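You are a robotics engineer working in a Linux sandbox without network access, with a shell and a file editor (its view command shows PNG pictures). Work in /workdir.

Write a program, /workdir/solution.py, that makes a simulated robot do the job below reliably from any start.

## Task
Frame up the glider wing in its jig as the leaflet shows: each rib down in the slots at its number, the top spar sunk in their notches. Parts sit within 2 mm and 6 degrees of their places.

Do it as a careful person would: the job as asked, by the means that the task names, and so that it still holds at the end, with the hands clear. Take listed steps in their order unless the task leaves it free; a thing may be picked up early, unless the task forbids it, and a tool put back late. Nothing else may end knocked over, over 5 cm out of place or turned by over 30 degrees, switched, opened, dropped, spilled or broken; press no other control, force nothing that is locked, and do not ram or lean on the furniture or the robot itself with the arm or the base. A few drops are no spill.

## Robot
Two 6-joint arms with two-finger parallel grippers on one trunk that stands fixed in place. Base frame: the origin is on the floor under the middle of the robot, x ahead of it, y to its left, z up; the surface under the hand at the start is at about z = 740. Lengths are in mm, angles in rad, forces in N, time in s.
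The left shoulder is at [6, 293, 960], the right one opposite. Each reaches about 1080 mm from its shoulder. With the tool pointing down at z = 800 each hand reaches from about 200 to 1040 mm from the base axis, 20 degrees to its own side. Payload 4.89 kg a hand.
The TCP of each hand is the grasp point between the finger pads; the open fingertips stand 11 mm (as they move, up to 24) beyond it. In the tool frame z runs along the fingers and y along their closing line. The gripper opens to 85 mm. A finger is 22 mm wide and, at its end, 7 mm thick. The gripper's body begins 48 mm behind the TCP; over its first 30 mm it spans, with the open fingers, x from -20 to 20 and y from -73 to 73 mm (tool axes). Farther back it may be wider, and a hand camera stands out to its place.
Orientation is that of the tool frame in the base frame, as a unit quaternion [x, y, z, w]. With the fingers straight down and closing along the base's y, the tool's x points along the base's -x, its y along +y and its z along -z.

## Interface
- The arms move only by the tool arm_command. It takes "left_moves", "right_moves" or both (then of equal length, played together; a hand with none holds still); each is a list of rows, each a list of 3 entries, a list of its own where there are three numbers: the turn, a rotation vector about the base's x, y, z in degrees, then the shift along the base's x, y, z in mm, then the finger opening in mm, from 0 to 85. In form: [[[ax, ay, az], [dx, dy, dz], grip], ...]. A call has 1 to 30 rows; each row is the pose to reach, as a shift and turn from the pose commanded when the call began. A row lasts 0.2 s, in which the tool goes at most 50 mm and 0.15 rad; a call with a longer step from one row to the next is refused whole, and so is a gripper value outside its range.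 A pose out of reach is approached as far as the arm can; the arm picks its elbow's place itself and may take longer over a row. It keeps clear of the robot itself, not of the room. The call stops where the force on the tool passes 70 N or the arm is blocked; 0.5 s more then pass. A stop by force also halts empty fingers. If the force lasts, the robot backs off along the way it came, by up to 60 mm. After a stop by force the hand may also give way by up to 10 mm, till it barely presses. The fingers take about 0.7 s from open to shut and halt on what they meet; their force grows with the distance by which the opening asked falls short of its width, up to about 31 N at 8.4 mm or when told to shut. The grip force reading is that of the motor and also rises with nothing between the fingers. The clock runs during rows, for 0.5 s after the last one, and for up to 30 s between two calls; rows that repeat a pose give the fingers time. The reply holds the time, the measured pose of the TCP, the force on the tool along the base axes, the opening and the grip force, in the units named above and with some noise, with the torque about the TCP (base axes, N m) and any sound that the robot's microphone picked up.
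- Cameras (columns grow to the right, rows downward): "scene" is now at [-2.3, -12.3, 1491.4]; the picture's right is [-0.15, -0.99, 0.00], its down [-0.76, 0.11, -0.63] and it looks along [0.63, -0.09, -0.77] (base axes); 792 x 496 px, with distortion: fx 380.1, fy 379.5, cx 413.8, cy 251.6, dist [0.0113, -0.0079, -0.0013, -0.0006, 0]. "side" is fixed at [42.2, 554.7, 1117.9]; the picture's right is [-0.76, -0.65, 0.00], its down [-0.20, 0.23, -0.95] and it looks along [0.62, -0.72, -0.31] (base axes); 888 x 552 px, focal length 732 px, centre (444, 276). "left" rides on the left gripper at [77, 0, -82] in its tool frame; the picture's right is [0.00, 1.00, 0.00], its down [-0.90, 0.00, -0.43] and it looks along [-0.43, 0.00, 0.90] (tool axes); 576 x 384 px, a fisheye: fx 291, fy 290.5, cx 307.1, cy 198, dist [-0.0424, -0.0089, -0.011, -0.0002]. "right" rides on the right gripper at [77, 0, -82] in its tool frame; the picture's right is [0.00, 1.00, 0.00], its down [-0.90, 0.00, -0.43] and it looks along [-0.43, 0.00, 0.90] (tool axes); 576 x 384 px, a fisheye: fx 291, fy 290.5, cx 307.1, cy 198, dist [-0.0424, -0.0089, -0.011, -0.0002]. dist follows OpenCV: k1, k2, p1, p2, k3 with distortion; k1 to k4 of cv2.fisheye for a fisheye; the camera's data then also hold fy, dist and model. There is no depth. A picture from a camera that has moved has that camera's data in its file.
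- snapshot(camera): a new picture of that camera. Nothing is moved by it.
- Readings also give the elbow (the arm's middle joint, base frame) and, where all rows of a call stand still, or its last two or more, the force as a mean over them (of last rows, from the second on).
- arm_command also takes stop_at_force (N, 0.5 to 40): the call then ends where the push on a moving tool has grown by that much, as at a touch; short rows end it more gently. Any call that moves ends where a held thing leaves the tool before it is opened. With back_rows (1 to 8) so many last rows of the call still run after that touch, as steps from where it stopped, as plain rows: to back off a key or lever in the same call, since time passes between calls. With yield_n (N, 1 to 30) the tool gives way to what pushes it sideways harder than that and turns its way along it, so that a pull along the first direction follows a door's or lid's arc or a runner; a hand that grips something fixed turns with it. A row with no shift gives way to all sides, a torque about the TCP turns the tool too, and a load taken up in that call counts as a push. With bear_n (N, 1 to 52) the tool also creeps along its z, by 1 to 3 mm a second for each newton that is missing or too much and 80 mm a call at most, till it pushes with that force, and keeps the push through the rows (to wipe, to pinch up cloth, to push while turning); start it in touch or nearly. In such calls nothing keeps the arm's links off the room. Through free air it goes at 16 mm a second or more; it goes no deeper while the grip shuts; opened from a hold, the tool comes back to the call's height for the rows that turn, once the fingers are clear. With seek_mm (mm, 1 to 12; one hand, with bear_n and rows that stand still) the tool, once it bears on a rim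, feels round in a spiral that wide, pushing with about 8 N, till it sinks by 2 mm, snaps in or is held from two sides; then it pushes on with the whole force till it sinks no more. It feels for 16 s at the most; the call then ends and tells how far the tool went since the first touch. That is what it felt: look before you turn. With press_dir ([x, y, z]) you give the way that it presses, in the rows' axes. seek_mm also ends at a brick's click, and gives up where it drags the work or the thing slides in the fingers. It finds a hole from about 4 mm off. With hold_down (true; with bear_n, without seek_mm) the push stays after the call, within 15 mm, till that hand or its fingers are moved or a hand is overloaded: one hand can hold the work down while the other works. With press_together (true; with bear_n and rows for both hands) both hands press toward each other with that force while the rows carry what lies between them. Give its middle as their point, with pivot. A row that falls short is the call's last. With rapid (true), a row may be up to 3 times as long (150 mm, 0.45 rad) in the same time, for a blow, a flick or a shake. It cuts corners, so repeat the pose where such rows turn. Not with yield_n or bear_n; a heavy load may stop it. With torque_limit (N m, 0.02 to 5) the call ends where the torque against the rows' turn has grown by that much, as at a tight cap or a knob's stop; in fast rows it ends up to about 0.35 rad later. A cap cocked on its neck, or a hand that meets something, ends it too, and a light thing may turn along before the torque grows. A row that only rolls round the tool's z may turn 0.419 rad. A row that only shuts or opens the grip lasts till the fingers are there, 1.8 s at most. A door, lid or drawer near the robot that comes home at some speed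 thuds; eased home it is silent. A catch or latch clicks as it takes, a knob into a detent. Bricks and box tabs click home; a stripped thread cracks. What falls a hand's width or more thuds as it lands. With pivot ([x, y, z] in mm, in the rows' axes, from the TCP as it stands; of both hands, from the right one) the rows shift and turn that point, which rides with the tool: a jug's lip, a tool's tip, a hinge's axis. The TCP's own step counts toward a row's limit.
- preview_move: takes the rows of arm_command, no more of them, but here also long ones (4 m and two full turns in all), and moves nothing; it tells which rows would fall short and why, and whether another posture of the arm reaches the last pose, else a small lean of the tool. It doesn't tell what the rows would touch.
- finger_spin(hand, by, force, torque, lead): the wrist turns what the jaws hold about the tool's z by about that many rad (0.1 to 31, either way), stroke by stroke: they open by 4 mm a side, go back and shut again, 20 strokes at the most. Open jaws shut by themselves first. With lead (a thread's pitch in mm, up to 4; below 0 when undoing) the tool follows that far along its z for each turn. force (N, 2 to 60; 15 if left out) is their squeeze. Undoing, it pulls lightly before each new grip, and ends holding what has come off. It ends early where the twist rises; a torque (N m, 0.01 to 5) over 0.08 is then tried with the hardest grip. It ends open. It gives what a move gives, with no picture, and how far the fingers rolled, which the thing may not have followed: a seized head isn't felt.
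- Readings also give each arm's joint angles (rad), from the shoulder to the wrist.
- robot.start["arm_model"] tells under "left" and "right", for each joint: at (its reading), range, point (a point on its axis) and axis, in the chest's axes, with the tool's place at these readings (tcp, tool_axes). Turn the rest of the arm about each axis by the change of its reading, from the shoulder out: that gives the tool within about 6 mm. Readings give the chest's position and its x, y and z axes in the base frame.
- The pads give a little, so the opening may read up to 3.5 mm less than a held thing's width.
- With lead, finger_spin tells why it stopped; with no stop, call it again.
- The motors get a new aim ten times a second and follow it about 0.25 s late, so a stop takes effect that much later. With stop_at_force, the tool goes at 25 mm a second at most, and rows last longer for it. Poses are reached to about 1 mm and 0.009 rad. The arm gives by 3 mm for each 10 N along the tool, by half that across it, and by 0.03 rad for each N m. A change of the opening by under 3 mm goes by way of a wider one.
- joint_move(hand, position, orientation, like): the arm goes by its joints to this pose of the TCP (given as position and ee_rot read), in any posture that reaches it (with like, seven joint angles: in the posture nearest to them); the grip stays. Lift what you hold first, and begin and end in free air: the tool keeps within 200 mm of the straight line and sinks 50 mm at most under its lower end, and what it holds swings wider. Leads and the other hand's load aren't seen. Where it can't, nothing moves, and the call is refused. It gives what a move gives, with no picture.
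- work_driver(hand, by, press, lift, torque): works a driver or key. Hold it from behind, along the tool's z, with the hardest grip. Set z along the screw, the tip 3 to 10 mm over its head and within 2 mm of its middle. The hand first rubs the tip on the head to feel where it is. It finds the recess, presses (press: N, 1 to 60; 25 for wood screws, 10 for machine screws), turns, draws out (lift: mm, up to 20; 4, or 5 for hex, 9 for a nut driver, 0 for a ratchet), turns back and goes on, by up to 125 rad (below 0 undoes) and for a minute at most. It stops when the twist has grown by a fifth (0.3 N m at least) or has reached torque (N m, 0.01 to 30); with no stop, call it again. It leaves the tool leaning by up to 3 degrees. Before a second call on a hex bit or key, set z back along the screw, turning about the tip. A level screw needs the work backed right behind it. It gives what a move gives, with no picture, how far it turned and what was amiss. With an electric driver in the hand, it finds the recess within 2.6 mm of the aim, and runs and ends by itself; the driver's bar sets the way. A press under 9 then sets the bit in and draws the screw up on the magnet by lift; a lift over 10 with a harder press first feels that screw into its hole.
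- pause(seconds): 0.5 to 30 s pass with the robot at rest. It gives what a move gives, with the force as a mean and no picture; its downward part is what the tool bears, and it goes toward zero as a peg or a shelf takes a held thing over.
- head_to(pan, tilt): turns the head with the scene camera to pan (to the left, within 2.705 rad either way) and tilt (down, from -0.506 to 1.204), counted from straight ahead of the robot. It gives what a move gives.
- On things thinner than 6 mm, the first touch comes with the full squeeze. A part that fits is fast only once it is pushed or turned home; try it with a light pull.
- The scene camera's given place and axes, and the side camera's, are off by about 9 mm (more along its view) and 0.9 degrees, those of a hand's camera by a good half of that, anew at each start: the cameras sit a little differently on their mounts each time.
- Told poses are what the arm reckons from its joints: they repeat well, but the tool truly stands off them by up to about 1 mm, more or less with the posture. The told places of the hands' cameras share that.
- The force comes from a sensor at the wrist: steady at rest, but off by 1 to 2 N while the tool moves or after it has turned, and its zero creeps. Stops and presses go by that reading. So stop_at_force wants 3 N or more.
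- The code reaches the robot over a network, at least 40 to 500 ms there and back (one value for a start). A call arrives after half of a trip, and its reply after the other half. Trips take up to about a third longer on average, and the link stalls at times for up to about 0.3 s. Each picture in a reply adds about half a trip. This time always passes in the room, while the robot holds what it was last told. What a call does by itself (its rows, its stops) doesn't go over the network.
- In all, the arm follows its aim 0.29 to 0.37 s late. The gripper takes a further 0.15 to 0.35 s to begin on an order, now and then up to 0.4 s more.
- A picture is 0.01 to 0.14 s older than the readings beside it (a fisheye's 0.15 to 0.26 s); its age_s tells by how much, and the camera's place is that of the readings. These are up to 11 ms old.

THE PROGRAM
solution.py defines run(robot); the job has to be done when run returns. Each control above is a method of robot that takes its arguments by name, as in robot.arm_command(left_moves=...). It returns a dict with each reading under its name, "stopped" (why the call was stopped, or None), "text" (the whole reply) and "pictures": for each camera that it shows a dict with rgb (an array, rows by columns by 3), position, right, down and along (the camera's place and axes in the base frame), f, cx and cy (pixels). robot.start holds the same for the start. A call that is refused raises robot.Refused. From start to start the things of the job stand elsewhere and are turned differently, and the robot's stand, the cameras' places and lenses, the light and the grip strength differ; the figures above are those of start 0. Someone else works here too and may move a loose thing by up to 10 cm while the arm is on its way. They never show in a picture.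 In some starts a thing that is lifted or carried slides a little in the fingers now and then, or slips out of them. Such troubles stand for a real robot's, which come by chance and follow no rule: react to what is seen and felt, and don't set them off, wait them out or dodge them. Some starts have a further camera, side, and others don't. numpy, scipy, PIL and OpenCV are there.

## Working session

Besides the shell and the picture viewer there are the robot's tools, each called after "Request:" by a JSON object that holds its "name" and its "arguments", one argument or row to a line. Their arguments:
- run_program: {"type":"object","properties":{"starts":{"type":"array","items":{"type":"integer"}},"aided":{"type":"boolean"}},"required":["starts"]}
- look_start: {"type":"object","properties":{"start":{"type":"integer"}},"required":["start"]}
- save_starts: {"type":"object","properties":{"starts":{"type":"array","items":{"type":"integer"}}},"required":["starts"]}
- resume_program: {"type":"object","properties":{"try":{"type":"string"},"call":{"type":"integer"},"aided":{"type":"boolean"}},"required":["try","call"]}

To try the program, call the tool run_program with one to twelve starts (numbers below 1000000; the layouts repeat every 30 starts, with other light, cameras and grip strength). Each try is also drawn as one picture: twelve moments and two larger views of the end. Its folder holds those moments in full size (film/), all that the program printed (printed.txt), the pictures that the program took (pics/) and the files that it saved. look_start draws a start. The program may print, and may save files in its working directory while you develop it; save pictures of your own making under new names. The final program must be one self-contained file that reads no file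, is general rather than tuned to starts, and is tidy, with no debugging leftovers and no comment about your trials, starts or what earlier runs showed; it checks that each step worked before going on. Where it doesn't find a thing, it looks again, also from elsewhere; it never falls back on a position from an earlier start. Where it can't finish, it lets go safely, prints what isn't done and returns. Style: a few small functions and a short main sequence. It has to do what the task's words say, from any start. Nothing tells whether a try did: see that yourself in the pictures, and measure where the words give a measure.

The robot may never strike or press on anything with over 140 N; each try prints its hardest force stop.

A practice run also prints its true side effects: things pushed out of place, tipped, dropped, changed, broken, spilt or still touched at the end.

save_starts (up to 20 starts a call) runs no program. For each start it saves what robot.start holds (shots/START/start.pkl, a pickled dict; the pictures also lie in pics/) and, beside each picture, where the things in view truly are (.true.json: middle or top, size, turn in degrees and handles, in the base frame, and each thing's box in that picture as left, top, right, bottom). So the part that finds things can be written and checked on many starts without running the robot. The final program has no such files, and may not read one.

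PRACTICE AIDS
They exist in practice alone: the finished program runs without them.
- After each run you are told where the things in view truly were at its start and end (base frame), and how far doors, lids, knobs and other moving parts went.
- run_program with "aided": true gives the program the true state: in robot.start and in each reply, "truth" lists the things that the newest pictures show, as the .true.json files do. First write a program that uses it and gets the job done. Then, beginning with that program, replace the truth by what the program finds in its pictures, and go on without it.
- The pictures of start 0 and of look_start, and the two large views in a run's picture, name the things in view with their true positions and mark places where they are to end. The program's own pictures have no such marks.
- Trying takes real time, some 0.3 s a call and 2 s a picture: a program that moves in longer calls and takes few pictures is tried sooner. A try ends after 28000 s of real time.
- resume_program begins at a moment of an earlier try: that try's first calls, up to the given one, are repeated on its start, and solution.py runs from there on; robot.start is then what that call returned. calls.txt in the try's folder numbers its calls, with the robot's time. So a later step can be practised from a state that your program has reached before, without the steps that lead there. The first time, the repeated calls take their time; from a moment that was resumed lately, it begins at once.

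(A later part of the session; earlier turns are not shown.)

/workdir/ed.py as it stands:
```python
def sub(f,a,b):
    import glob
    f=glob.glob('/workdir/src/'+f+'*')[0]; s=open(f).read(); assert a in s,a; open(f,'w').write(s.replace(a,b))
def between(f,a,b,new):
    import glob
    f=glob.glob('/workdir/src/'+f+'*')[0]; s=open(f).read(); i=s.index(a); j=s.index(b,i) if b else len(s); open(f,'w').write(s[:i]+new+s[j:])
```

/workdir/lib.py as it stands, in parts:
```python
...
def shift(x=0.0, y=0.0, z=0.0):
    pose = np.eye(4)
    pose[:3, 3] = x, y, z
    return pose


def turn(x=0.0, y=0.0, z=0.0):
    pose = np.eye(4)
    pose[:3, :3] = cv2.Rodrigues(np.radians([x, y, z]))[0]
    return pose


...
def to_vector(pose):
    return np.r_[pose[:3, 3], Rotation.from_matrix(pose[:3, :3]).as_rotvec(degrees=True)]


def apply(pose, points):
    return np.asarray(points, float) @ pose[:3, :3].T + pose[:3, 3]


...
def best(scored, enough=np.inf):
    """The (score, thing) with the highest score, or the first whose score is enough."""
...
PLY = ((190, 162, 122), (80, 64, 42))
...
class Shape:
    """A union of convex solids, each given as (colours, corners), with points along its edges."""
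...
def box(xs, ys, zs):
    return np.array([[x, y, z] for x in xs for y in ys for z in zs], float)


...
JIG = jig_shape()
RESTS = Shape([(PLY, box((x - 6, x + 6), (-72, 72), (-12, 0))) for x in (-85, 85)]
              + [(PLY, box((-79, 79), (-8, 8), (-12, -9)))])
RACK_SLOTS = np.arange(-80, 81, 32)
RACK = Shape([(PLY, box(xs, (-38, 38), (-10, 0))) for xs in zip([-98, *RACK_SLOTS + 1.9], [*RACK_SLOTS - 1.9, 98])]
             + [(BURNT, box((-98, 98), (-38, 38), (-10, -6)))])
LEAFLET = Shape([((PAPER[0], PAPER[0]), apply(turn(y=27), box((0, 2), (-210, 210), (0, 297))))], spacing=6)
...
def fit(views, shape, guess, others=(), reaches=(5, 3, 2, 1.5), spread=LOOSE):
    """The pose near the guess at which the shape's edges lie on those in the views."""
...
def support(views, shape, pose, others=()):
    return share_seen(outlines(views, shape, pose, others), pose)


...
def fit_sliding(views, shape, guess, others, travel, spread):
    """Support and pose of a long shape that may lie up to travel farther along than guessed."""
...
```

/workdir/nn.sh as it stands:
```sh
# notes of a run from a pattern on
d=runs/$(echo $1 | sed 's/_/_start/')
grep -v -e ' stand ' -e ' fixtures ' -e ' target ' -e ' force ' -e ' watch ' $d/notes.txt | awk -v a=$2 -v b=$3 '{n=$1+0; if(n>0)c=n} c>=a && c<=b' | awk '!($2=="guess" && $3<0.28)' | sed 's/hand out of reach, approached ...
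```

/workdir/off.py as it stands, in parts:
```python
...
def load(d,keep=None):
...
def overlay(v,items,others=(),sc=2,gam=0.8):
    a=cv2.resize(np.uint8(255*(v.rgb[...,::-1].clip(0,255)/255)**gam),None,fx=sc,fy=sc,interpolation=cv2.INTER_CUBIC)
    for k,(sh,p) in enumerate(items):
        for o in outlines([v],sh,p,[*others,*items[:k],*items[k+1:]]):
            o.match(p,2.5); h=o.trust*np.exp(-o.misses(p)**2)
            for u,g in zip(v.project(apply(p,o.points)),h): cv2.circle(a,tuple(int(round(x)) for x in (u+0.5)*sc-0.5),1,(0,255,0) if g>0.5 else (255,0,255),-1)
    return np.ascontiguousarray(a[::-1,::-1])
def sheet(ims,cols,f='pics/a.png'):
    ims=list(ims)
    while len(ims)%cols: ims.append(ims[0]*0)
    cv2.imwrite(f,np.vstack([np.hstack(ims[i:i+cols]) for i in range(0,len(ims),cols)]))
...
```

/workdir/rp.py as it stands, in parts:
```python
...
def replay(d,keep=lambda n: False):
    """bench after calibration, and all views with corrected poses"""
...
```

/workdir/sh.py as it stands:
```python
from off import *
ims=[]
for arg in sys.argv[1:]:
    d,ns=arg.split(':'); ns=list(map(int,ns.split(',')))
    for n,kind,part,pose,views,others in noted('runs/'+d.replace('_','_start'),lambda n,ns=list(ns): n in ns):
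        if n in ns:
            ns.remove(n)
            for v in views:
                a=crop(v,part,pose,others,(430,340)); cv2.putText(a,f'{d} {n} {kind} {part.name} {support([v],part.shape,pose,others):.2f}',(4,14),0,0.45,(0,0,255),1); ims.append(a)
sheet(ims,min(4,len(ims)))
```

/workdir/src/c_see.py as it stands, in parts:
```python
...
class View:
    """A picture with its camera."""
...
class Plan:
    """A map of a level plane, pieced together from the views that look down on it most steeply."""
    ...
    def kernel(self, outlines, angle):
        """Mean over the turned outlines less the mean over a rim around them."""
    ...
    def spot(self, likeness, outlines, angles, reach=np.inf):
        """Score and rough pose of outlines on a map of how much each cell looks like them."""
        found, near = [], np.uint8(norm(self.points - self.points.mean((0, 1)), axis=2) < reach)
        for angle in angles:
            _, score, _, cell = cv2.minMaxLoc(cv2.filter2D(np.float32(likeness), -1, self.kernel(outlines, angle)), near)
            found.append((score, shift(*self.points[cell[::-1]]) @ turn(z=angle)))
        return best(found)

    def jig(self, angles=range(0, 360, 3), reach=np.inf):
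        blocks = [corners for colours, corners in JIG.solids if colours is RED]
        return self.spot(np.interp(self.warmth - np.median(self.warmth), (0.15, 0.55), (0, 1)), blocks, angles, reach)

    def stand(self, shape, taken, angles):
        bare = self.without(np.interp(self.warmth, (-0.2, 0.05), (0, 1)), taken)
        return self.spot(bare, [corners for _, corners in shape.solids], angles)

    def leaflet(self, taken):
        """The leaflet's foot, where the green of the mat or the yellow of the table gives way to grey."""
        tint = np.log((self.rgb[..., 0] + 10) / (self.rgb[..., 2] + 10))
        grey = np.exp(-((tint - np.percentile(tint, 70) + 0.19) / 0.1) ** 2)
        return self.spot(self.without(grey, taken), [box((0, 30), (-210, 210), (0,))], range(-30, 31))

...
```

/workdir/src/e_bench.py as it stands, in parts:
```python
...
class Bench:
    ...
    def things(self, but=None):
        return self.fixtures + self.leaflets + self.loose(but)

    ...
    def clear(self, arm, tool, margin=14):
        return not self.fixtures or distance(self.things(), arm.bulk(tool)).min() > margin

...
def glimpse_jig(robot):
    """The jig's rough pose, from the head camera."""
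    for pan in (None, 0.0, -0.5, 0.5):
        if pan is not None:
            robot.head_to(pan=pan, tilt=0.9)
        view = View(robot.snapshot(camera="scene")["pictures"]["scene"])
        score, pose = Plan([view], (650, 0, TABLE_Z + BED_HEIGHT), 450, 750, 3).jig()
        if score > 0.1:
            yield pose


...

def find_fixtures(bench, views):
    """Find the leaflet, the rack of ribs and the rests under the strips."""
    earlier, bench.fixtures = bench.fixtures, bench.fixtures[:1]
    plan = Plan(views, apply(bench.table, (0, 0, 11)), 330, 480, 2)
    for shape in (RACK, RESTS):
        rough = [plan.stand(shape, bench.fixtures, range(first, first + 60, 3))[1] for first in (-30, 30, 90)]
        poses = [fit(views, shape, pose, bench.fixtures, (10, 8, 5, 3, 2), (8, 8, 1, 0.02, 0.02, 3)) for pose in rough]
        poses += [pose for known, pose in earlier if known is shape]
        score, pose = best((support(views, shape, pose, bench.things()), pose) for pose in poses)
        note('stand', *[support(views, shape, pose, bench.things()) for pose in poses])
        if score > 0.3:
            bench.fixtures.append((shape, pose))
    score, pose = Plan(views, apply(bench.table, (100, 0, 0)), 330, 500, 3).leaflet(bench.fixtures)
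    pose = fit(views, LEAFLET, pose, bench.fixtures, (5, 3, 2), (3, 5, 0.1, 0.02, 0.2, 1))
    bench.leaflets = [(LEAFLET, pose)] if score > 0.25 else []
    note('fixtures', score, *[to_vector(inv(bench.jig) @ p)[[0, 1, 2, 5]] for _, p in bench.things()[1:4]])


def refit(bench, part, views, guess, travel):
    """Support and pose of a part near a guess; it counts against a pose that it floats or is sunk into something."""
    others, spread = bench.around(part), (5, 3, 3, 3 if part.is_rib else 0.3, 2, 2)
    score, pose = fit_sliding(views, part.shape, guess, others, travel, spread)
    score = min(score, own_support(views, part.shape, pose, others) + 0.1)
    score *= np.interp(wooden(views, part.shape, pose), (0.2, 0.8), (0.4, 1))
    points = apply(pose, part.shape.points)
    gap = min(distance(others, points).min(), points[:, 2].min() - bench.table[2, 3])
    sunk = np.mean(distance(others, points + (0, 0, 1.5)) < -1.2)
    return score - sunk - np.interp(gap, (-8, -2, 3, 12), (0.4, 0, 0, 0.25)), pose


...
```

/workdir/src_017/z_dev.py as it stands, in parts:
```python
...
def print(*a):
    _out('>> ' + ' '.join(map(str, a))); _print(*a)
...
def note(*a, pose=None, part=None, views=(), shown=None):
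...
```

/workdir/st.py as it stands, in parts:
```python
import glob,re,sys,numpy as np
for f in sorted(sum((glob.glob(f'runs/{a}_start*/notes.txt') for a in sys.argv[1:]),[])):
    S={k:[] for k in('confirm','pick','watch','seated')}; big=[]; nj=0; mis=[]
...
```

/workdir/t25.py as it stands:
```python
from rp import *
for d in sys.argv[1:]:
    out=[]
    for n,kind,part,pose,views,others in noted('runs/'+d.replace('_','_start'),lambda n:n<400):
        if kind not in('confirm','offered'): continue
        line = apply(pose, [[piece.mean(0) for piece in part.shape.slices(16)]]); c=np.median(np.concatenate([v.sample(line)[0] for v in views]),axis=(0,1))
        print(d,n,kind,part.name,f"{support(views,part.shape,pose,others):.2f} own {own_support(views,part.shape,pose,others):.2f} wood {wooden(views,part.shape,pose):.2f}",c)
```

```bash
cd /workdir && sh nn.sh 018_119 380 500 | cut -c1-200 | head -40; cat q.py
```

```text
381 width 3.10 [1.1 0.4 -1.1 0.1 0.3 -0.0]
381 taken [0.4 -0.1 0.0 2.3 3.1 1.3 -1.8] [0.2 0.0 0.6]
388 DROP rib 6 [441.2 -102.8 840.4]
>> rib 6: it slipped out of the fingers
402 guess 0.49 @[578.2 -351.4 756.9] h90 r-0 err[137.2 -234.4 15.9] y-157 t90
402 guess 0.35 @[707.1 214.3 760.9] h90 r-16 err[266.1 331.3 19.9] y-157 t90
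402 guess 0.35 @[544.7 235.1 759.7] h87 r6 err[103.7 352.1 18.7] y-157 t90
402 guess 0.30 @[441.2 -114.8 741.8] h144 r-90 err[0.2 2.2 0.8] y-157 t90
402 guess 0.28 @[702.6 -347.2 761.5] h89 r-14 err[261.6 -230.2 20.5] y-157 t90
407 confirm rib 6 -0.01 @[581.5 -346.5 749.1] h90 r-37 err[140.5 -229.5 8.1] y-157 t90
411 confirm rib 6 0.17 @[709.4 216.8 757.9] h-85 r-40 err[268.4 333.8 16.9] y-157 t90
415 confirm rib 6 0.21 @[544.4 235.0 752.3] h86 r90 err[103.4 352.0 11.3] y-157 t90
415 guess 0.49 @[578.2 -351.4 756.9] h90 r-0 err[137.2 -234.4 15.9] y-157 t90
415 guess 0.44 @[701.4 175.1 770.4] h-98 r14 err[260.4 292.1 29.4] y-157 t90
415 guess 0.32 @[544.4 187.1 765.2] h-80 r-13 err[103.4 304.1 24.2] y-157 t90
415 guess 0.29 @[710.3 -347.2 763.7] h-90 r-6 err[269.3 -230.2 22.7] y-157 t90
419 confirm rib 6 0.00 @[573.9 -348.3 748.2] h91 r38 err[132.9 -231.3 7.2] y-157 t90
423 confirm rib 6 0.25 @[703.1 150.1 767.5] h-94 r5 err[262.1 267.1 26.5] y-157 t90
427 confirm rib 6 0.26 @[543.5 186.1 758.8] h-76 r65 err[102.5 303.1 17.8] y-157 t90
440 guess 0.38 @[814.2 -222.3 748.3] h87 r-46 err[373.2 -105.3 7.3] y-157 t90
440 guess 0.28 @[575.5 -347.9 756.4] h90 r-0 err[134.5 -230.9 15.4] y-157 t90
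445 confirm rib 6 0.26 @[814.5 -229.4 749.6] h89 r-26 err[373.5 -112.4 8.6] y-157 t90
449 confirm rib 6 -0.06 @[571.8 -346.6 745.7] h-89 r-44 err[130.8 -229.6 4.7] y-157 t90
462 guess 0.40 @[673.0 -351.7 756.9] h-90 r0 err[232.0 -234.7 15.9] y-157 t90
462 guess 0.38 @[545.6 187.5 768.4] h103 r14 err[104.6 304.5 27.4] y-157 t90
462 guess 0.32 @[704.7 184.0 769.6] h84 r0 err[263.7 301.0 28.6] y-157 t90
467 confirm rib 6 0.05 @[670.4 -345.9 748.2] h89 r39 err[229.4 -228.9 7.2] y-157 t90
471 confirm rib 6 0.26 @[544.8 185.4 760.8] h-75 r75 err[103.8 302.4 19.8] y-157 t90
475 confirm rib 6 0.29 @[702.8 186.1 767.2] h-91 r14 err[261.8 303.1 26.2] y-157 t90
>> rib 6: it is not to be seen
>> Stopped: the rib 6 could not be fitted. Not in place: rib 6, top spar.
>> cpu 342 calls 477 pics 202
from off import *
log=pickle.load(open('runs/'+sys.argv[1].replace('_','_start')+'/log.pkl','rb'))
for n in range(int(sys.argv[2]),int(sys.argv[3])+1):
    name,kw,r=log[n]
    if name=='snapshot': print(n,name,kw); continue
    side='left' if 'left_moves' in kw else 'right'
    print(n,name,side,len(kw.get(side+'_moves',[])),'t',r.get('t'),'L',r['left_position'],'R',r['right_position'],'F',r['left_force'],r['right_force'],'w',r['right_gripper_width'],r['stopped'])
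    if len(sys.argv)>4: print('    ',r['left_joint angles'],r['right_joint angles'],r['left_elbow'],r['right_elbow'])
```

```bash
cd /workdir && cut -c1-230 runs/018_start99/notes.txt | awk '{n=$1+0; if(n>0)c=n} c<=150' | grep -v -e guess -e ' rib ' -e '^ \[0' -e watch; grep -e fixtures -e stand runs/018_start99/notes.txt | tail -9; echo; sh nn.sh 018_119 325 381 | cut -c1-230
```

```text
12 jig right 5 [594.0 -89.3 760.8 -0.1 -0.1 0.2] [-1.0 -1.2 1.0 0.2 0.0 -0.0] [97.2 99.0 104.0]
23 jig left 5 [594.8 -89.9 759.8 0.0 -0.0 0.0] [7.6 -2.2 1.8 -0.2 -0.1 0.5] [95.8 99.7 104.9]
36 stand 0.77 0.09 0.09
36 stand 0.26 0.18 0.18
36 fixtures 0.43 [31.5 -261.3 -9.4 0.0] [144.7 -96.0 -20.0 0.9]
36 bottom spar 0.48 @[626.1 172.0 755.8] h0 r0 err[0.1 1.0 0.8] y0 t0
36 top spar 0.44 @[625.8 143.8 755.6] h0 r0 err[-0.2 0.8 0.6] y0 t0
36 trailing edge 0.42 @[625.9 206.9 757.1] h0 r1 err[-0.1 0.9 1.1] y10 t0
36 leading edge 0.50 @[626.1 110.0 760.7] h0 r-0 err[0.1 1.0 1.7] y0 t0
41 rack 
[[0.51 0.16 0.12 0.78 0.13 0.21]
45 confirm leading edge 0.52 @[625.8 109.8 760.7] h0 r-1 err[-0.2 0.8 1.7] y0 t0
57 stand 0.86 0.10 0.09 0.86
57 stand 0.16 0.11 0.11
57 fixtures 0.35 [31.4 -261.3 -9.3 0.1] [-160.1 494.0 -20.0 -0.1] [32.8 199.1 -7.4 -0.1]
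61 confirm leading edge 0.46 @[625.7 109.7 760.8] h0 r-0 err[-0.3 0.7 1.8] y0 t0
65 confirm leading edge 0.24 @[854.9 -111.6 755.8] h-89 r0 err[228.9 -220.6 -3.2] y0 t0
  [66] stopped in row 1 (right hand): the force on the tool passed its limit at 70 N (the readings are from after the stop); the commanded pose is now the measured one
>> leading edge: the right arm was stopped on its way
70 confirm leading edge 0.47 @[626.0 109.6 760.6] h0 r0 err[0.0 0.6 1.6] y0 t0
82 stand 0.89 0.11 0.11 0.86
82 stand 0.12 0.18 0.21
82 fixtures 0.46 [31.5 -261.7 -9.7 0.0] [267.9 -119.6 -20.0 -0.0] [32.5 198.8 -7.4 0.1]
87 confirm leading edge 0.32 @[856.7 -188.7 751.7] h92 r-90 err[230.7 -297.7 -7.3] y0 t0
91 confirm leading edge 0.27 @[866.7 -201.8 745.7] h90 r129 err[240.7 -310.8 -13.3] y0 t0
95 confirm leading edge 0.51 @[625.9 109.6 760.8] h0 r-0 err[-0.1 0.6 1.8] y0 t0
99 confirm leading edge 0.31 @[859.6 -247.3 750.1] h94 r-78 err[233.6 -356.3 -8.9] y0 t0
  [102] right hand out of reach, approached as far as the arm can: row 8 (row 8: the arm is stretched; short by 10.0 mm and 0.087 rad)
103 confirm leading edge 0.34 @[864.7 -196.1 746.6] h90 r-90 err[238.7 -305.1 -12.4] y0 t0
105 pick right 0.72 grip [0.0 0.0 21.9 0.0 -0.0 0.0] 13.10 25 @[625.9 110.0 760.8] h0 r-0 err[-0.1 1.0 1.8] y0 t0
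108 width 12.90 [0.6 0.3 -1.1 0.2 0.1 0.0]
109 target [-0.0 -0.0 0.0 0.0 0.0 0.0]
117 force [-0.7 -0.6 2.3]
123 seated 0.62 [-0.3 -0.1 0.5 -0.0 0.0 0.1] [0.3 0.3 0.5] @[556.5 -89.2 768.6] h-90 r-0 err[0.5 0.8 1.6] y-90 t0
128 confirm bottom spar 0.37 @[626.1 171.9 755.7] h0 r-0 err[0.1 0.9 0.7] y0 t0
140 stand 0.86 0.09 0.09 0.86
140 stand 0.82 0.25 0.17
140 fixtures 0.41 [31.5 -261.7 -9.8 0.0] [32.7 245.2 -7.7 -0.1] [267.9 -119.7 -20.0 -0.1]
144 confirm bottom spar 0.18 @[1000.6 -420.0 744.2] h-179 r-0 err[374.6 -563.0 -10.8] y0 t0
148 confirm bottom spar 0.37 @[853.4 -139.0 754.9] h90 r-45 err[227.4 -282.0 -0.1] y0 t0
233 stand 0.89 0.09 0.08 0.88
233 stand 0.84 0.17 0.20 0.82
233 fixtures 0.45 [31.5 -261.4 -9.6 -0.0] [32.9 245.4 -7.8 -0.1] [267.8 -119.5 -20.0 -0.1]
271 stand 0.83 0.15 0.15 0.80
271 stand 0.88 0.13 0.13 0.87
271 fixtures 0.42 [31.4 -261.1 -9.7 0.1] [32.9 245.6 -7.6 -0.1] [271.2 -121.4 -20.0 -0.3]
297 stand 0.86 0.16 0.16 0.82
297 stand 0.83 0.11 0.15 0.72
297 fixtures 0.44 [31.4 -261.4 -9.6 -0.0] [32.9 245.0 -8.1 -0.0] [267.1 -119.5 -20.0 -0.1]

334 seated 0.67 [-0.7 -0.1 0.1 -0.0 -0.1 0.4] [0.7 0.4 0.1] @[603.9 -163.8 772.0] h0 r-0 err[-1.1 1.2 1.0] y-90 t0
338 confirm rib 6 0.75 @[610.3 -350.7 756.4] h90 r-0 err[0.3 1.3 1.4] y0 t0
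340 pick right 0.61 grip [6.1 0.0 32.8 0.0 -0.0 0.0] 3.00 15 @[609.6 -350.8 756.4] h90 r-0 err[-0.4 1.2 1.4] y0 t0
343 width 2.70 [0.4 0.3 -0.5 0.0 0.3 -0.1]
>> rib 6: it slipped out of the fingers
  [347] stopped in row 1 (right hand): the held thing left the tool; the commanded pose is now the measured one
>> rib 6: the left arm was stopped on its way
360 guess 0.82 @[604.2 -282.7 747.5] h41 r-102 err[-0.8 1.3 2.5] y109 t107
360 guess 0.48 @[546.9 -347.7 757.0] h-90 r-0 err[-58.1 -63.7 12.0] y109 t107
360 guess 0.41 @[707.5 212.5 764.3] h94 r-9 err[102.5 496.5 19.3] y109 t107
360 guess 0.29 @[572.3 -319.5 758.7] h-127 r-52 err[-32.7 -35.5 13.7] y109 t107
364 confirm rib 6 0.75 @[604.5 -283.0 747.0] h41 r-106 err[-0.5 1.0 2.0] y109 t107
367 pick left 0.73 grip [-23.9 -19.7 9.9 90.0 -0.0 -0.0] 19.79 32 @[604.6 -283.1 747.0] h41 r-106 err[-0.4 0.9 2.0] y109 t107
  [369] stopped in row 7 (left hand): touch
370 width 19.90 [-0.2 0.5 1.6 0.2 -0.0 0.2]
372 present -90.00 [0.2 -0.4 0.5 -0.2 0.1 -0.1] [0.3 0.4 0.0 1.5 1.4 0.9 2.5]
376 offered 0.74 [0.5 -0.1 -0.3 -2.4 0.6 0.4] @[449.7 -20.0 1019.9] h135 r-47 err[-0.3 1.0 1.9] y46 t46
378 pick right 0.82 grip [6.1 0.0 32.8 0.0 -0.0 0.0] 3.00 23 @[449.7 -20.0 1019.9] h135 r-47 err[-0.3 1.0 1.9] y46 t46
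381 width 3.10 [1.1 0.4 -1.1 0.1 0.3 -0.0]
381 taken [0.4 -0.1 0.0 2.3 3.1 1.3 -1.8] [0.2 0.0 0.6]
```

```bash
cd /workdir && export OMP_NUM_THREADS=1; python3 t25.py 018_93 018_94 018_99 | grep edge | awk '$2<150'; python3 sh.py 018_93:95,141 018_94:101,144 018_99:45
```

```text
018_93 45 confirm leading edge 0.75 own 0.66 wood 1.00 [218.73 201.45 174.01]
018_93 95 confirm trailing edge 0.73 own 0.68 wood 1.00 [236.14 216.49 187.34]
018_93 112 confirm trailing edge 0.17 own 0.12 wood 0.84 [207.53 183.02 159.35]
018_93 116 confirm trailing edge 0.76 own 0.70 wood 1.00 [232.67 216.14 186.9 ]
018_93 141 confirm trailing edge 0.66 own 0.57 wood 1.00 [229.8  213.79 183.59]
018_94 45 confirm leading edge 0.73 own 0.66 wood 1.00 [243.67 230.53 199.87]
018_94 101 confirm trailing edge 0.77 own 0.73 wood 1.00 [247.96 247.69 218.62]
018_94 118 confirm trailing edge 0.25 own 0.16 wood 0.81 [246.53 228.28 192.88]
018_94 144 confirm trailing edge 0.51 own 0.45 wood 1.00 [247.78 252.2  228.68]
018_94 148 confirm trailing edge 0.49 own 0.45 wood 1.00 [249.49 255.07 244.02]
018_99 45 confirm leading edge 0.77 own 0.71 wood 1.00 [246.8  246.66 214.04]
018_99 61 confirm leading edge 0.71 own 0.65 wood 1.00 [246.92 247.75 216.08]
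018_99 65 confirm leading edge 0.24 own 0.19 wood 0.91 [189.72 181.17 157.21]
018_99 70 confirm leading edge 0.72 own 0.65 wood 1.00 [246.77 234.49 201.66]
018_99 87 confirm leading edge 0.32 own 0.30 wood 0.71 [194.04 181.63 169.15]
018_99 91 confirm leading edge 0.22 own 0.21 wood 0.87 [196.54 188.11 178.92]
018_99 95 confirm leading edge 0.76 own 0.70 wood 1.00 [246.46 245.19 216.07]
018_99 99 confirm leading edge 0.23 own 0.22 wood 0.74 [191.12 177.72 153.71]
018_99 103 confirm leading edge 0.31 own 0.26 wood 0.80 [192.34 182.77 174.92]
```

View /workdir/pics/a.png

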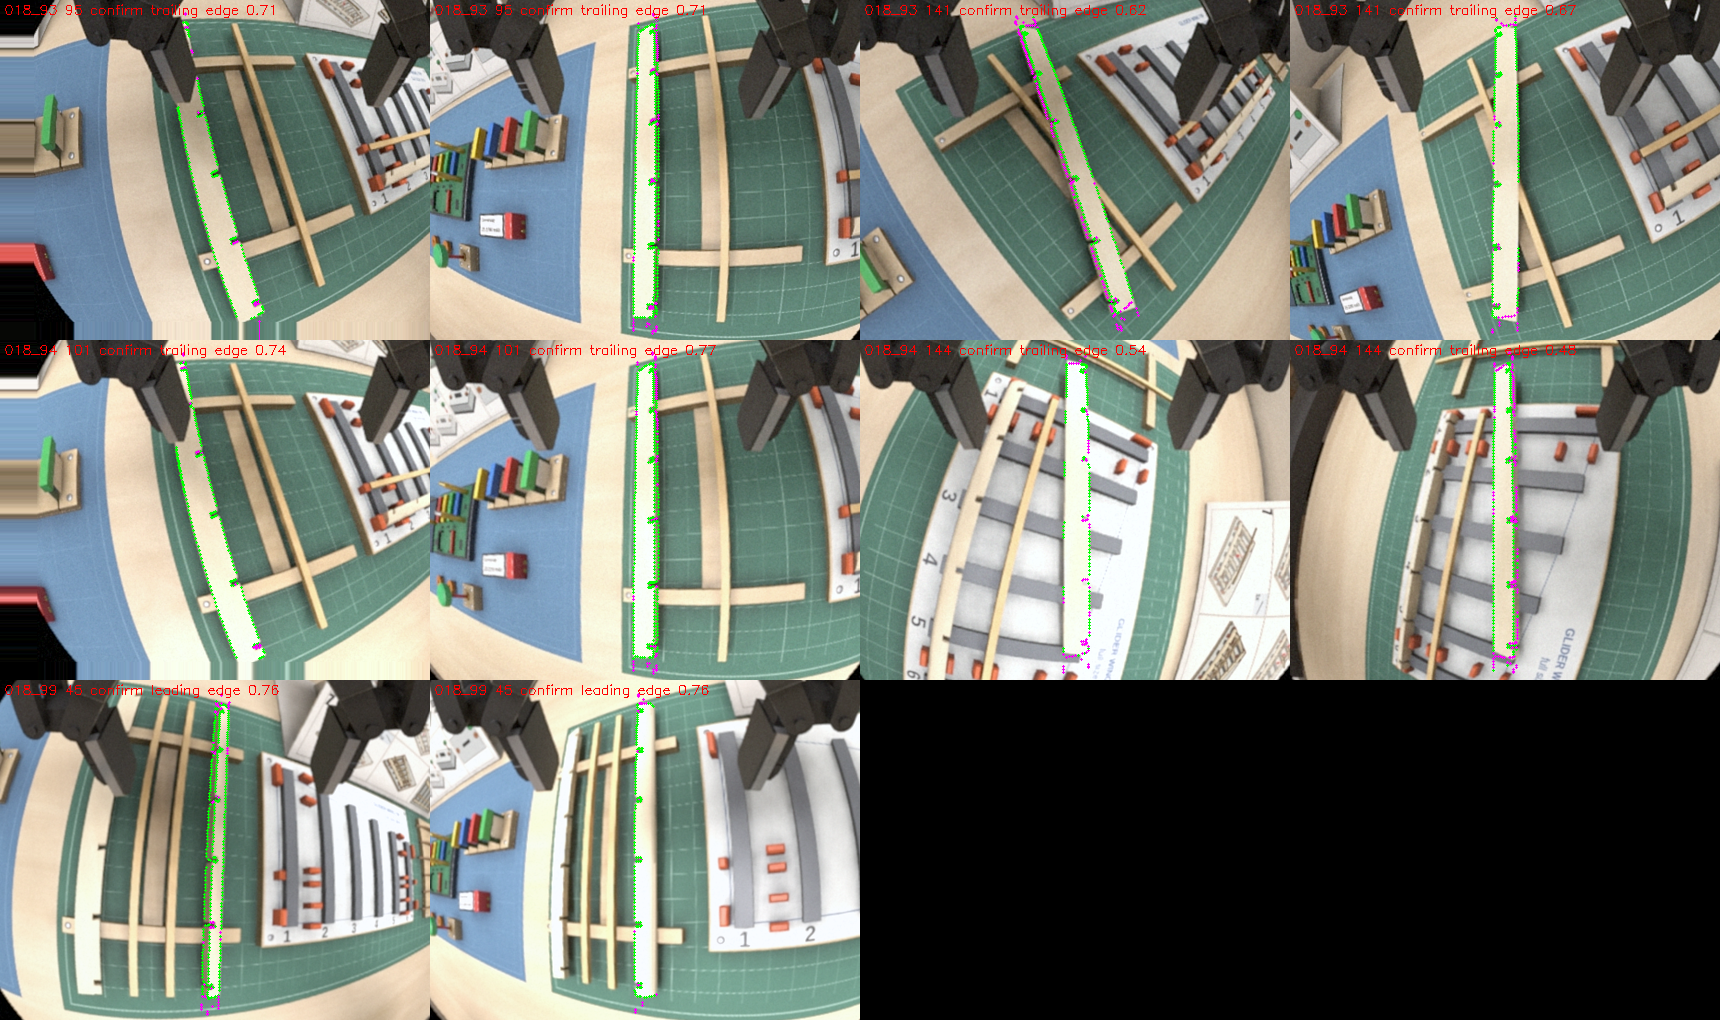

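```bash
cd /workdir && export OMP_NUM_THREADS=1; cat > mk29.py <<'E'
from rp import *
os.makedirs('c29',exist_ok=True)
for f in sorted(sum((glob.glob(f'runs/{a}_start*/notes.txt') for a in sys.argv[1:]),[])):
    d=f[5:-10].replace('start',''); ns=[int(l.split()[0]) for l in open(f) if ' fixtures ' in l][:3]
    if d=='014_69': continue
    b,V,log=replay(d,lambda n: any(0<=k-n<14 for k in ns)); b.robot=None; b.first_views=None
    T={t['name']:t for l in log[:60] for t in l[2].get('truth',[])}; sc=[View(l[2]['pictures']['scene']) for l in log if l[0]=='snapshot' and l[1]['camera']=='scene'][0]; del log
    for a in b.arms: a.robot=a.readings=None
    for v in V+[sc]: v.rgb=np.float16(v.rgb); v.light=None
    for n in ns: pickle.dump((b,[v for v in V if v.n<=n][-6:],sc,T),open(f'c29/{d}_{n}.pkl','wb'))
    print(d,ns,[k for k in T if 'leaflet' in k],end='; ')
E
python3 mk29.py 013 014 017 018; rm -r c28.old 2>/dev/null; cat > v29.py <<'E'
from rp import *
ims=[]
for a in sys.argv[1:]:
    b,views,sc,T=pickle.load(open(f'c29/{a}.pkl','rb'))
    for v in views: v.rgb=np.float32(v.rgb)
    plan=Plan(views, apply(b.table, (100, 0, 0)), 330, 500, 3)
    tint = np.log((plan.rgb[..., 0] + 10) / (plan.rgb[..., 2] + 10)); grey = np.exp(-((tint - np.percentile(tint, 70) + 0.19) / 0.1) ** 2)
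    ims.append(cv2.resize(np.vstack([np.uint8(plan.rgb[...,::-1].clip(0,255)),np.uint8(255*np.dstack([grey]*3))]),None,fx=1.6,fy=1.6))
sheet(ims,len(ims))
E
python3 v29.py 018_99_36 018_99_57 018_99_82 017_69_36 017_27_36
```

```text
013_60 [36] ['wing leaflet']; 013_61 [36, 48, 60] ['wing leaflet']; 013_62 [36] ['wing leaflet']; 013_65 [36, 48, 60] ['wing leaflet']; 013_66 [36] ['wing leaflet']; 013_72 [36] ['wing leaflet']; 013_73 [36] ['wing leaflet']; 013_74 [36, 66, 88] ['wing leaflet']; 013_77 [36] ['wing leaflet']; 013_82 [36] ['wing leaflet']; 013_86 [36, 267, 312] ['wing leaflet']; 013_89 [36] ['wing leaflet']; 014_61 [36, 103, 237] ['wing leaflet']; 014_63 [36, 103, 182] ['wing leaflet']; 014_64 [36, 66, 130] ['wing leaflet']; 014_66 [36, 66, 82] ['wing leaflet']; 014_70 [36, 94, 232] ['wing leaflet']; 014_74 [36, 167, 234] ['wing leaflet']; 014_89 [36, 203, 302] ['wing leaflet']; 017_21 [36, 57] ['wing leaflet']; 017_27 [36, 81, 160] ['wing leaflet']; 017_67 [36] ['wing leaflet']; 017_68 [36] ['wing leaflet']; 017_69 [36, 113] ['wing leaflet']; 017_72 [36] ['wing leaflet']; 017_74 [36, 109] ['wing leaflet']; 017_77 [36, 54, 80] ['wing leaflet']; 017_86 [36] ['wing leaflet']; 017_89 [36, 58, 84] ['wing leaflet']; 018_100 [36, 57, 94] ['wing leaflet']; 018_104 [36, 119, 181] ['wing leaflet']; 018_119 [36, 92, 190] ['wing leaflet']; 018_91 [36, 91, 181] ['wing leaflet']; 018_93 [36, 107, 137] ['wing leaflet']; 018_94 [36, 113, 139] ['wing leaflet']; 018_96 [36, 82, 107] ['wing leaflet']; 018_99 [36, 57, 82] ['wing leaflet']; 
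```

View /workdir/pics/a.png

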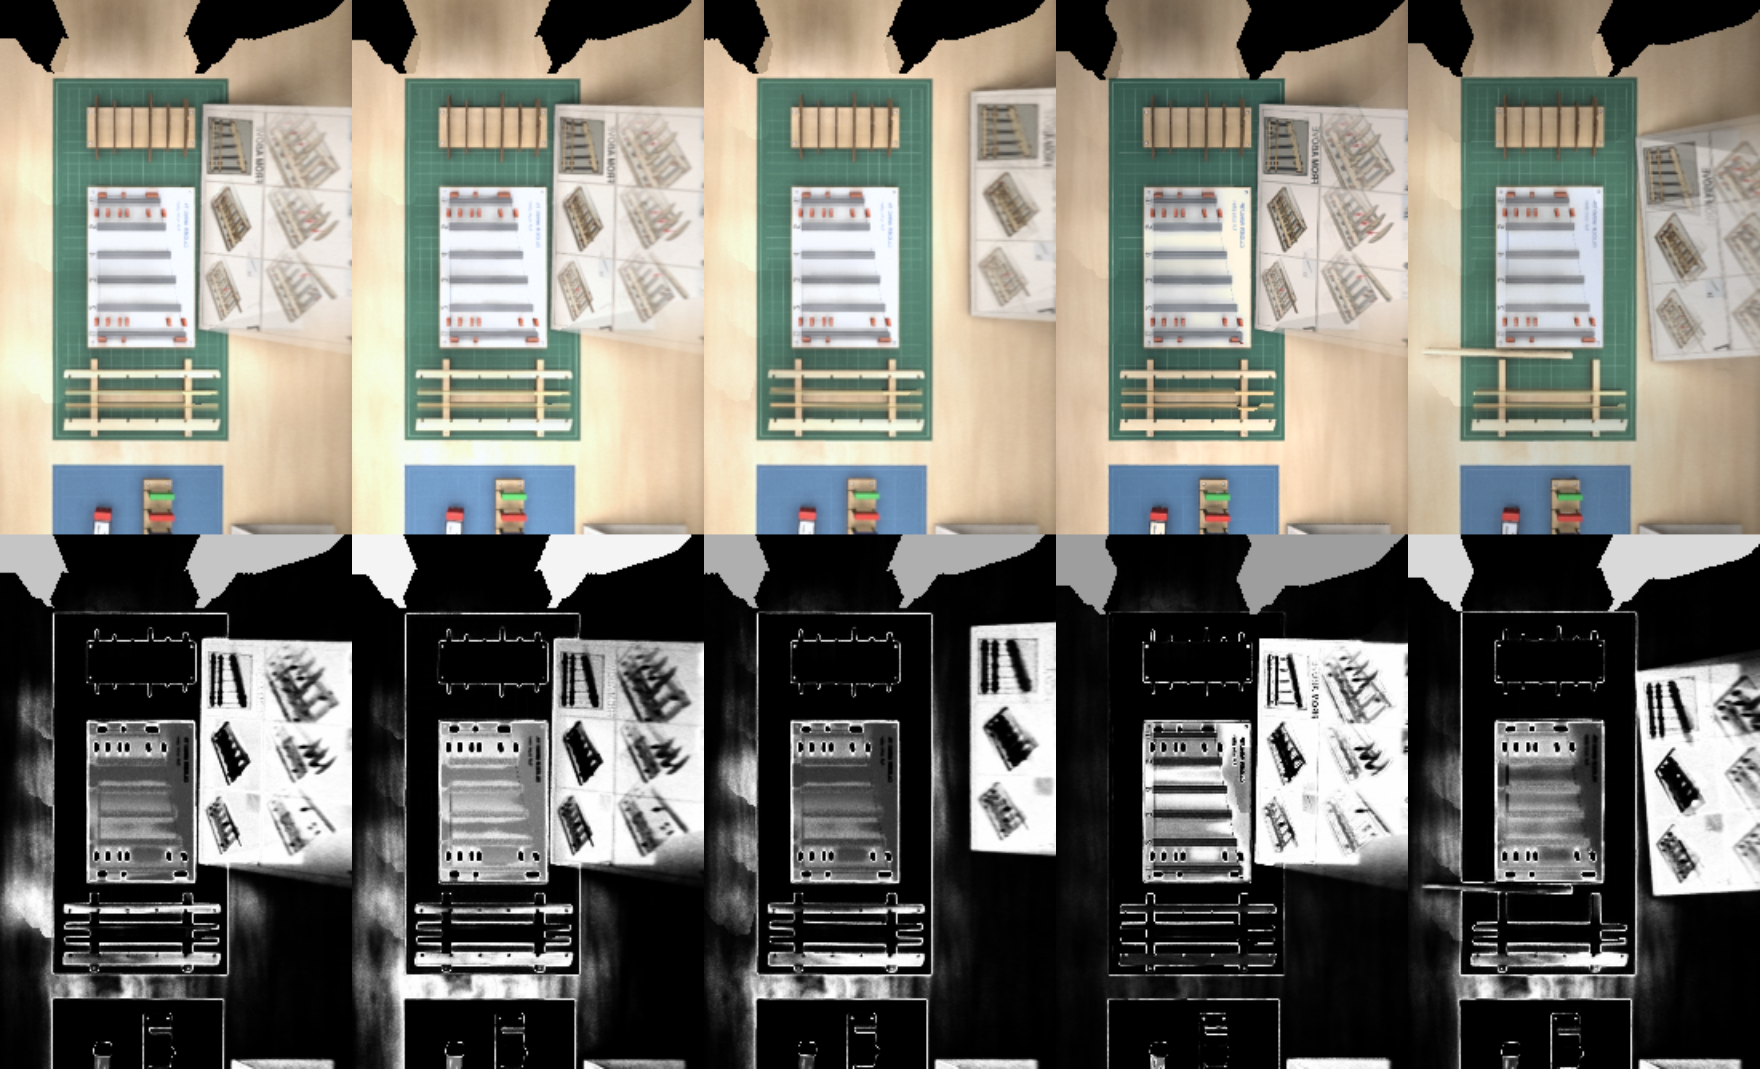

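```bash
cd /workdir && export OMP_NUM_THREADS=1; python3 - <<'E'
from ed import *
sub('b_model','''RESTS = Shape([(PLY, box((x - 6, x + 6), (-72, 72), (-12, 0))) for x in (-85, 85)]
              + [(PLY, box((-79, 79), (-8, 8), (-12, -9)))])''','''RESTS = Shape([(PLY, box((-72, 72), (y - 6, y + 6), (-12, 0))) for y in (-85, 85)]
              + [(PLY, box((-8, 8), (-79, 79), (-12, -9)))])''')
sub('c_see','''            _, score, _, cell = cv2.minMaxLoc(cv2.filter2D(np.float32(likeness), -1, self.kernel(outlines, angle)), near)
''','''            scores = cv2.filter2D(np.float32(likeness), -1, self.kernel(outlines, angle), borderType=cv2.BORDER_REPLICATE)
            _, score, _, cell = cv2.minMaxLoc(scores, near)
''')
between('e_bench','def find_fixtures','def refit','''def fixture(bench, shape, views, rough):
    """A list with the best fitting of a fixture's rough poses and of those known before, if any fits."""
    others = [thing for thing in bench.things() if thing[0] is not shape]
    spread = (8, 8, 1, 0.02, 0.02, 3)
    poses = [fit(views, shape, pose, others, (10, 8), spread) for pose in rough]
    poses += [pose for known, pose in bench.things() if known is shape]
    found = [fit_sliding(views, shape, pose, others, 70, spread) for pose in poses]
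    note('stand', *[score for score, _ in found])
    score, pose = best(found)
    return [(shape, pose)] if score > 0.3 else []


def find_fixtures(bench, views):
    """Find the rack of ribs, the rests under the strips and the leaflet behind them."""
    plan, fixtures = Plan(views, apply(bench.table, (0, 0, 11)), 330, 480, 2), [(JIG, bench.jig)]
    for shape in (RACK, RESTS):
        rough = [plan.stand(shape, fixtures, range(first, first + 45, 3))[1] for first in range(-21, 150, 45)]
        fixtures += fixture(bench, shape, views, rough)
    bench.fixtures = fixtures
    plan = Plan(views, apply(bench.table, (250, 0, 0)), 180, 500, 3)
    bench.leaflets = fixture(bench, LEAFLET, views, [plan.leaflet(fixtures)[1]])
    note('fixtures', *[to_vector(inv(bench.jig) @ p)[[0, 1, 2, 5]] for _, p in bench.things()[1:4]])


''')
E
cat > t29.py <<'E'
from rp import *
S=[]; lib.note=lambda k,*a,**kw: S.append(a) if k=='stand' else None
for f in sorted(glob.glob(f'c29/{sys.argv[2]}.pkl'))[int(sys.argv[1])::2]:
    b,views,sc,T=pickle.load(open(f,'rb')); S.clear(); t=time.time()
    for v in views: v.rgb=np.float32(v.rgb); v.light=255*(v.rgb/255)**1.4
    find_fixtures(b,views); out=[]
    for (sh,want),s in zip(((RACK,(32,-262)),(RESTS,(32,245)),(LEAFLET,None)),S):
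        p=[p for k,p in b.things() if k is sh]
        e=99 if not p else norm((inv(b.jig)@p[0])[:2,3]-want) if want else norm(apply(p[0],LEAFLET.corners.mean(0)+(27,0,0))[:2]-T['wing leaflet']['centre'][:2])
        out.append(f"{' '.join(f'{x:.2f}' for x in sorted(s)[::-1][:2])} e{e:.0f}")
    print(f[4:-4],*out,sep=' | ',flush=True)
E
python3 -c "import off"; time (python3 t29.py 0 '*_36' > o0 & python3 t29.py 1 '*_36' > o1; wait); paste o0 o1
```

```text
013_60_36 | 0.78 0.78 e1 | 0.63 0.19 e0 | 0.49 e9	013_61_36 | 0.79 0.79 e1 | 0.57 0.21 e0 | 0.59 e2
013_62_36 | 0.79 0.79 e0 | 0.63 0.26 e0 | 0.50 e2	013_65_36 | 0.79 0.79 e0 | 0.67 0.26 e0 | 0.43 e2
013_66_36 | 0.78 0.78 e1 | 0.35 0.22 e3 | 0.48 e1	013_72_36 | 0.78 0.78 e0 | 0.68 0.14 e1 | 0.45 e3
013_73_36 | 0.76 0.76 e1 | 0.79 0.13 e0 | 0.47 e0	013_74_36 | 0.76 0.76 e1 | 0.79 0.25 e0 | 0.54 e4
013_77_36 | 0.77 0.77 e0 | 0.82 0.21 e0 | 0.46 e1	013_82_36 | 0.80 0.80 e0 | 0.65 0.25 e0 | 0.50 e2
013_86_36 | 0.79 0.79 e0 | 0.79 0.20 e0 | 0.55 e2	013_89_36 | 0.78 0.78 e1 | 0.73 0.16 e1 | 0.58 e0
014_61_36 | 0.78 0.78 e0 | 0.55 0.20 e0 | 0.60 e2	014_63_36 | 0.79 0.79 e0 | 0.57 0.14 e0 | 0.63 e1
014_64_36 | 0.79 0.79 e0 | 0.31 0.22 e3 | 0.61 e2	014_66_36 | 0.78 0.78 e1 | 0.29 0.22 e99 | 0.47 e2
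014_70_36 | 0.77 0.77 e0 | 0.35 0.19 e35 | 0.51 e1	014_74_36 | 0.75 0.75 e1 | 0.78 0.25 e0 | 0.48 e5
014_89_36 | 0.73 0.73 e1 | 0.70 0.11 e0 | 0.61 e0	017_21_36 | 0.78 0.78 e1 | 0.69 0.25 e0 | 0.46 e1
017_27_36 | 0.77 0.77 e2 | 0.69 0.18 e0 | 0.52 e3	017_67_36 | 0.78 0.78 e0 | 0.77 0.22 e0 | 0.54 e1
017_68_36 | 0.79 0.79 e0 | 0.80 0.15 e0 | 0.61 e1	017_69_36 | 0.78 0.78 e0 | 0.22 0.20 e99 | 0.53 e4
017_72_36 | 0.77 0.77 e0 | 0.71 0.11 e0 | 0.46 e3	017_74_36 | 0.79 0.79 e0 | 0.80 0.24 e1 | 0.59 e8
017_77_36 | 0.78 0.78 e0 | 0.80 0.09 e0 | 0.49 e1	017_86_36 | 0.71 0.71 e0 | 0.71 0.09 e1 | 0.55 e2
017_89_36 | 0.76 0.76 e1 | 0.69 0.14 e0 | 0.66 e0	018_100_36 | 0.76 0.76 e1 | 0.31 0.22 e44 | 0.47 e2
018_104_36 | 0.77 0.77 e1 | 0.81 0.25 e0 | 0.58 e4	018_119_36 | 0.81 0.81 e0 | 0.72 0.25 e0 | 0.54 e2
018_91_36 | 0.77 0.77 e1 | 0.66 0.22 e0 | 0.61 e1	018_93_36 | 0.78 0.78 e1 | 0.35 0.23 e3 | 0.58 e1
018_94_36 | 0.79 0.79 e0 | 0.63 0.22 e0 | 0.56 e1	018_96_36 | 0.80 0.80 e0 | 0.28 0.24 e99 | 0.58 e1
018_99_36 | 0.78 0.78 e1 | 0.32 0.17 e35 | 0.34 e2	
real	2m19.106s
user	4m25.430s
sys	0m0.792s
```

```bash
cd /workdir && export OMP_NUM_THREADS=1; cat > u29.py <<'E'
from rp import *
ims=[]
for a in sys.argv[1:]:
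    b,views,sc,T=pickle.load(open(f'c29/{a}.pkl','rb'))
    for v in views: v.rgb=np.float32(v.rgb); v.light=255*(v.rgb/255)**1.4
    find_fixtures(b,views); plan=Plan(views, apply(b.table, (0, 0, 11)), 330, 480, 2); true=b.jig@shift(32,245,-8)@turn(z=90)
    print(a,[(round(s,2),to_vector(inv(true)@p)[[0,1,5]].round()) for s,p in (plan.stand(RESTS, b.fixtures[:2], range(first, first + 45, 3)) for first in range(-21, 150, 45))], support(views,RESTS,fit(views,RESTS,true,b.fixtures[:2]),b.fixtures[:2]))
ims=[overlay(v,b.leaflets,b.fixtures,sc=1) for v in views]
sheet(ims,3)
E
python3 u29.py 014_66_36 017_69_36 018_96_36 018_100_36 018_99_36
```

```text
014_66_36 [(0.37, array([ 37., -84., -90.])), (0.14, array([ 85., -63., -66.])), (0.53, array([-45.,   0.,   0.])), (0.15, array([21., 62., 66.]))] 0.640815126283022
017_69_36 [(0.35, array([ 37., -84., -90.])), (0.15, array([-111., -106.,  -66.])), (0.53, array([-45.,   0.,   0.])), (0.15, array([23., 62., 66.]))] 0.5774544305214264
018_96_36 [(0.35, array([ 37.,  84., -90.])), (0.15, array([ 85., -62., -66.])), (0.53, array([-45.,   2.,   0.])), (0.14, array([23., 64., 66.]))] 0.5929804853897375
018_100_36 [(0.34, array([ 37., -84., -90.])), (0.15, array([ 85., -63., -66.])), (0.52, array([-45.,   2.,  -0.])), (0.14, array([21., 62., 66.]))] 0.5929168564643822
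018_99_36 [(0.32, array([ 37., -85., -90.])), (0.15, array([ 85., -63., -66.])), (0.46, array([-45.,  -1.,  -0.])), (0.14, array([21., 61., 66.]))] 0.6611231278496557
```

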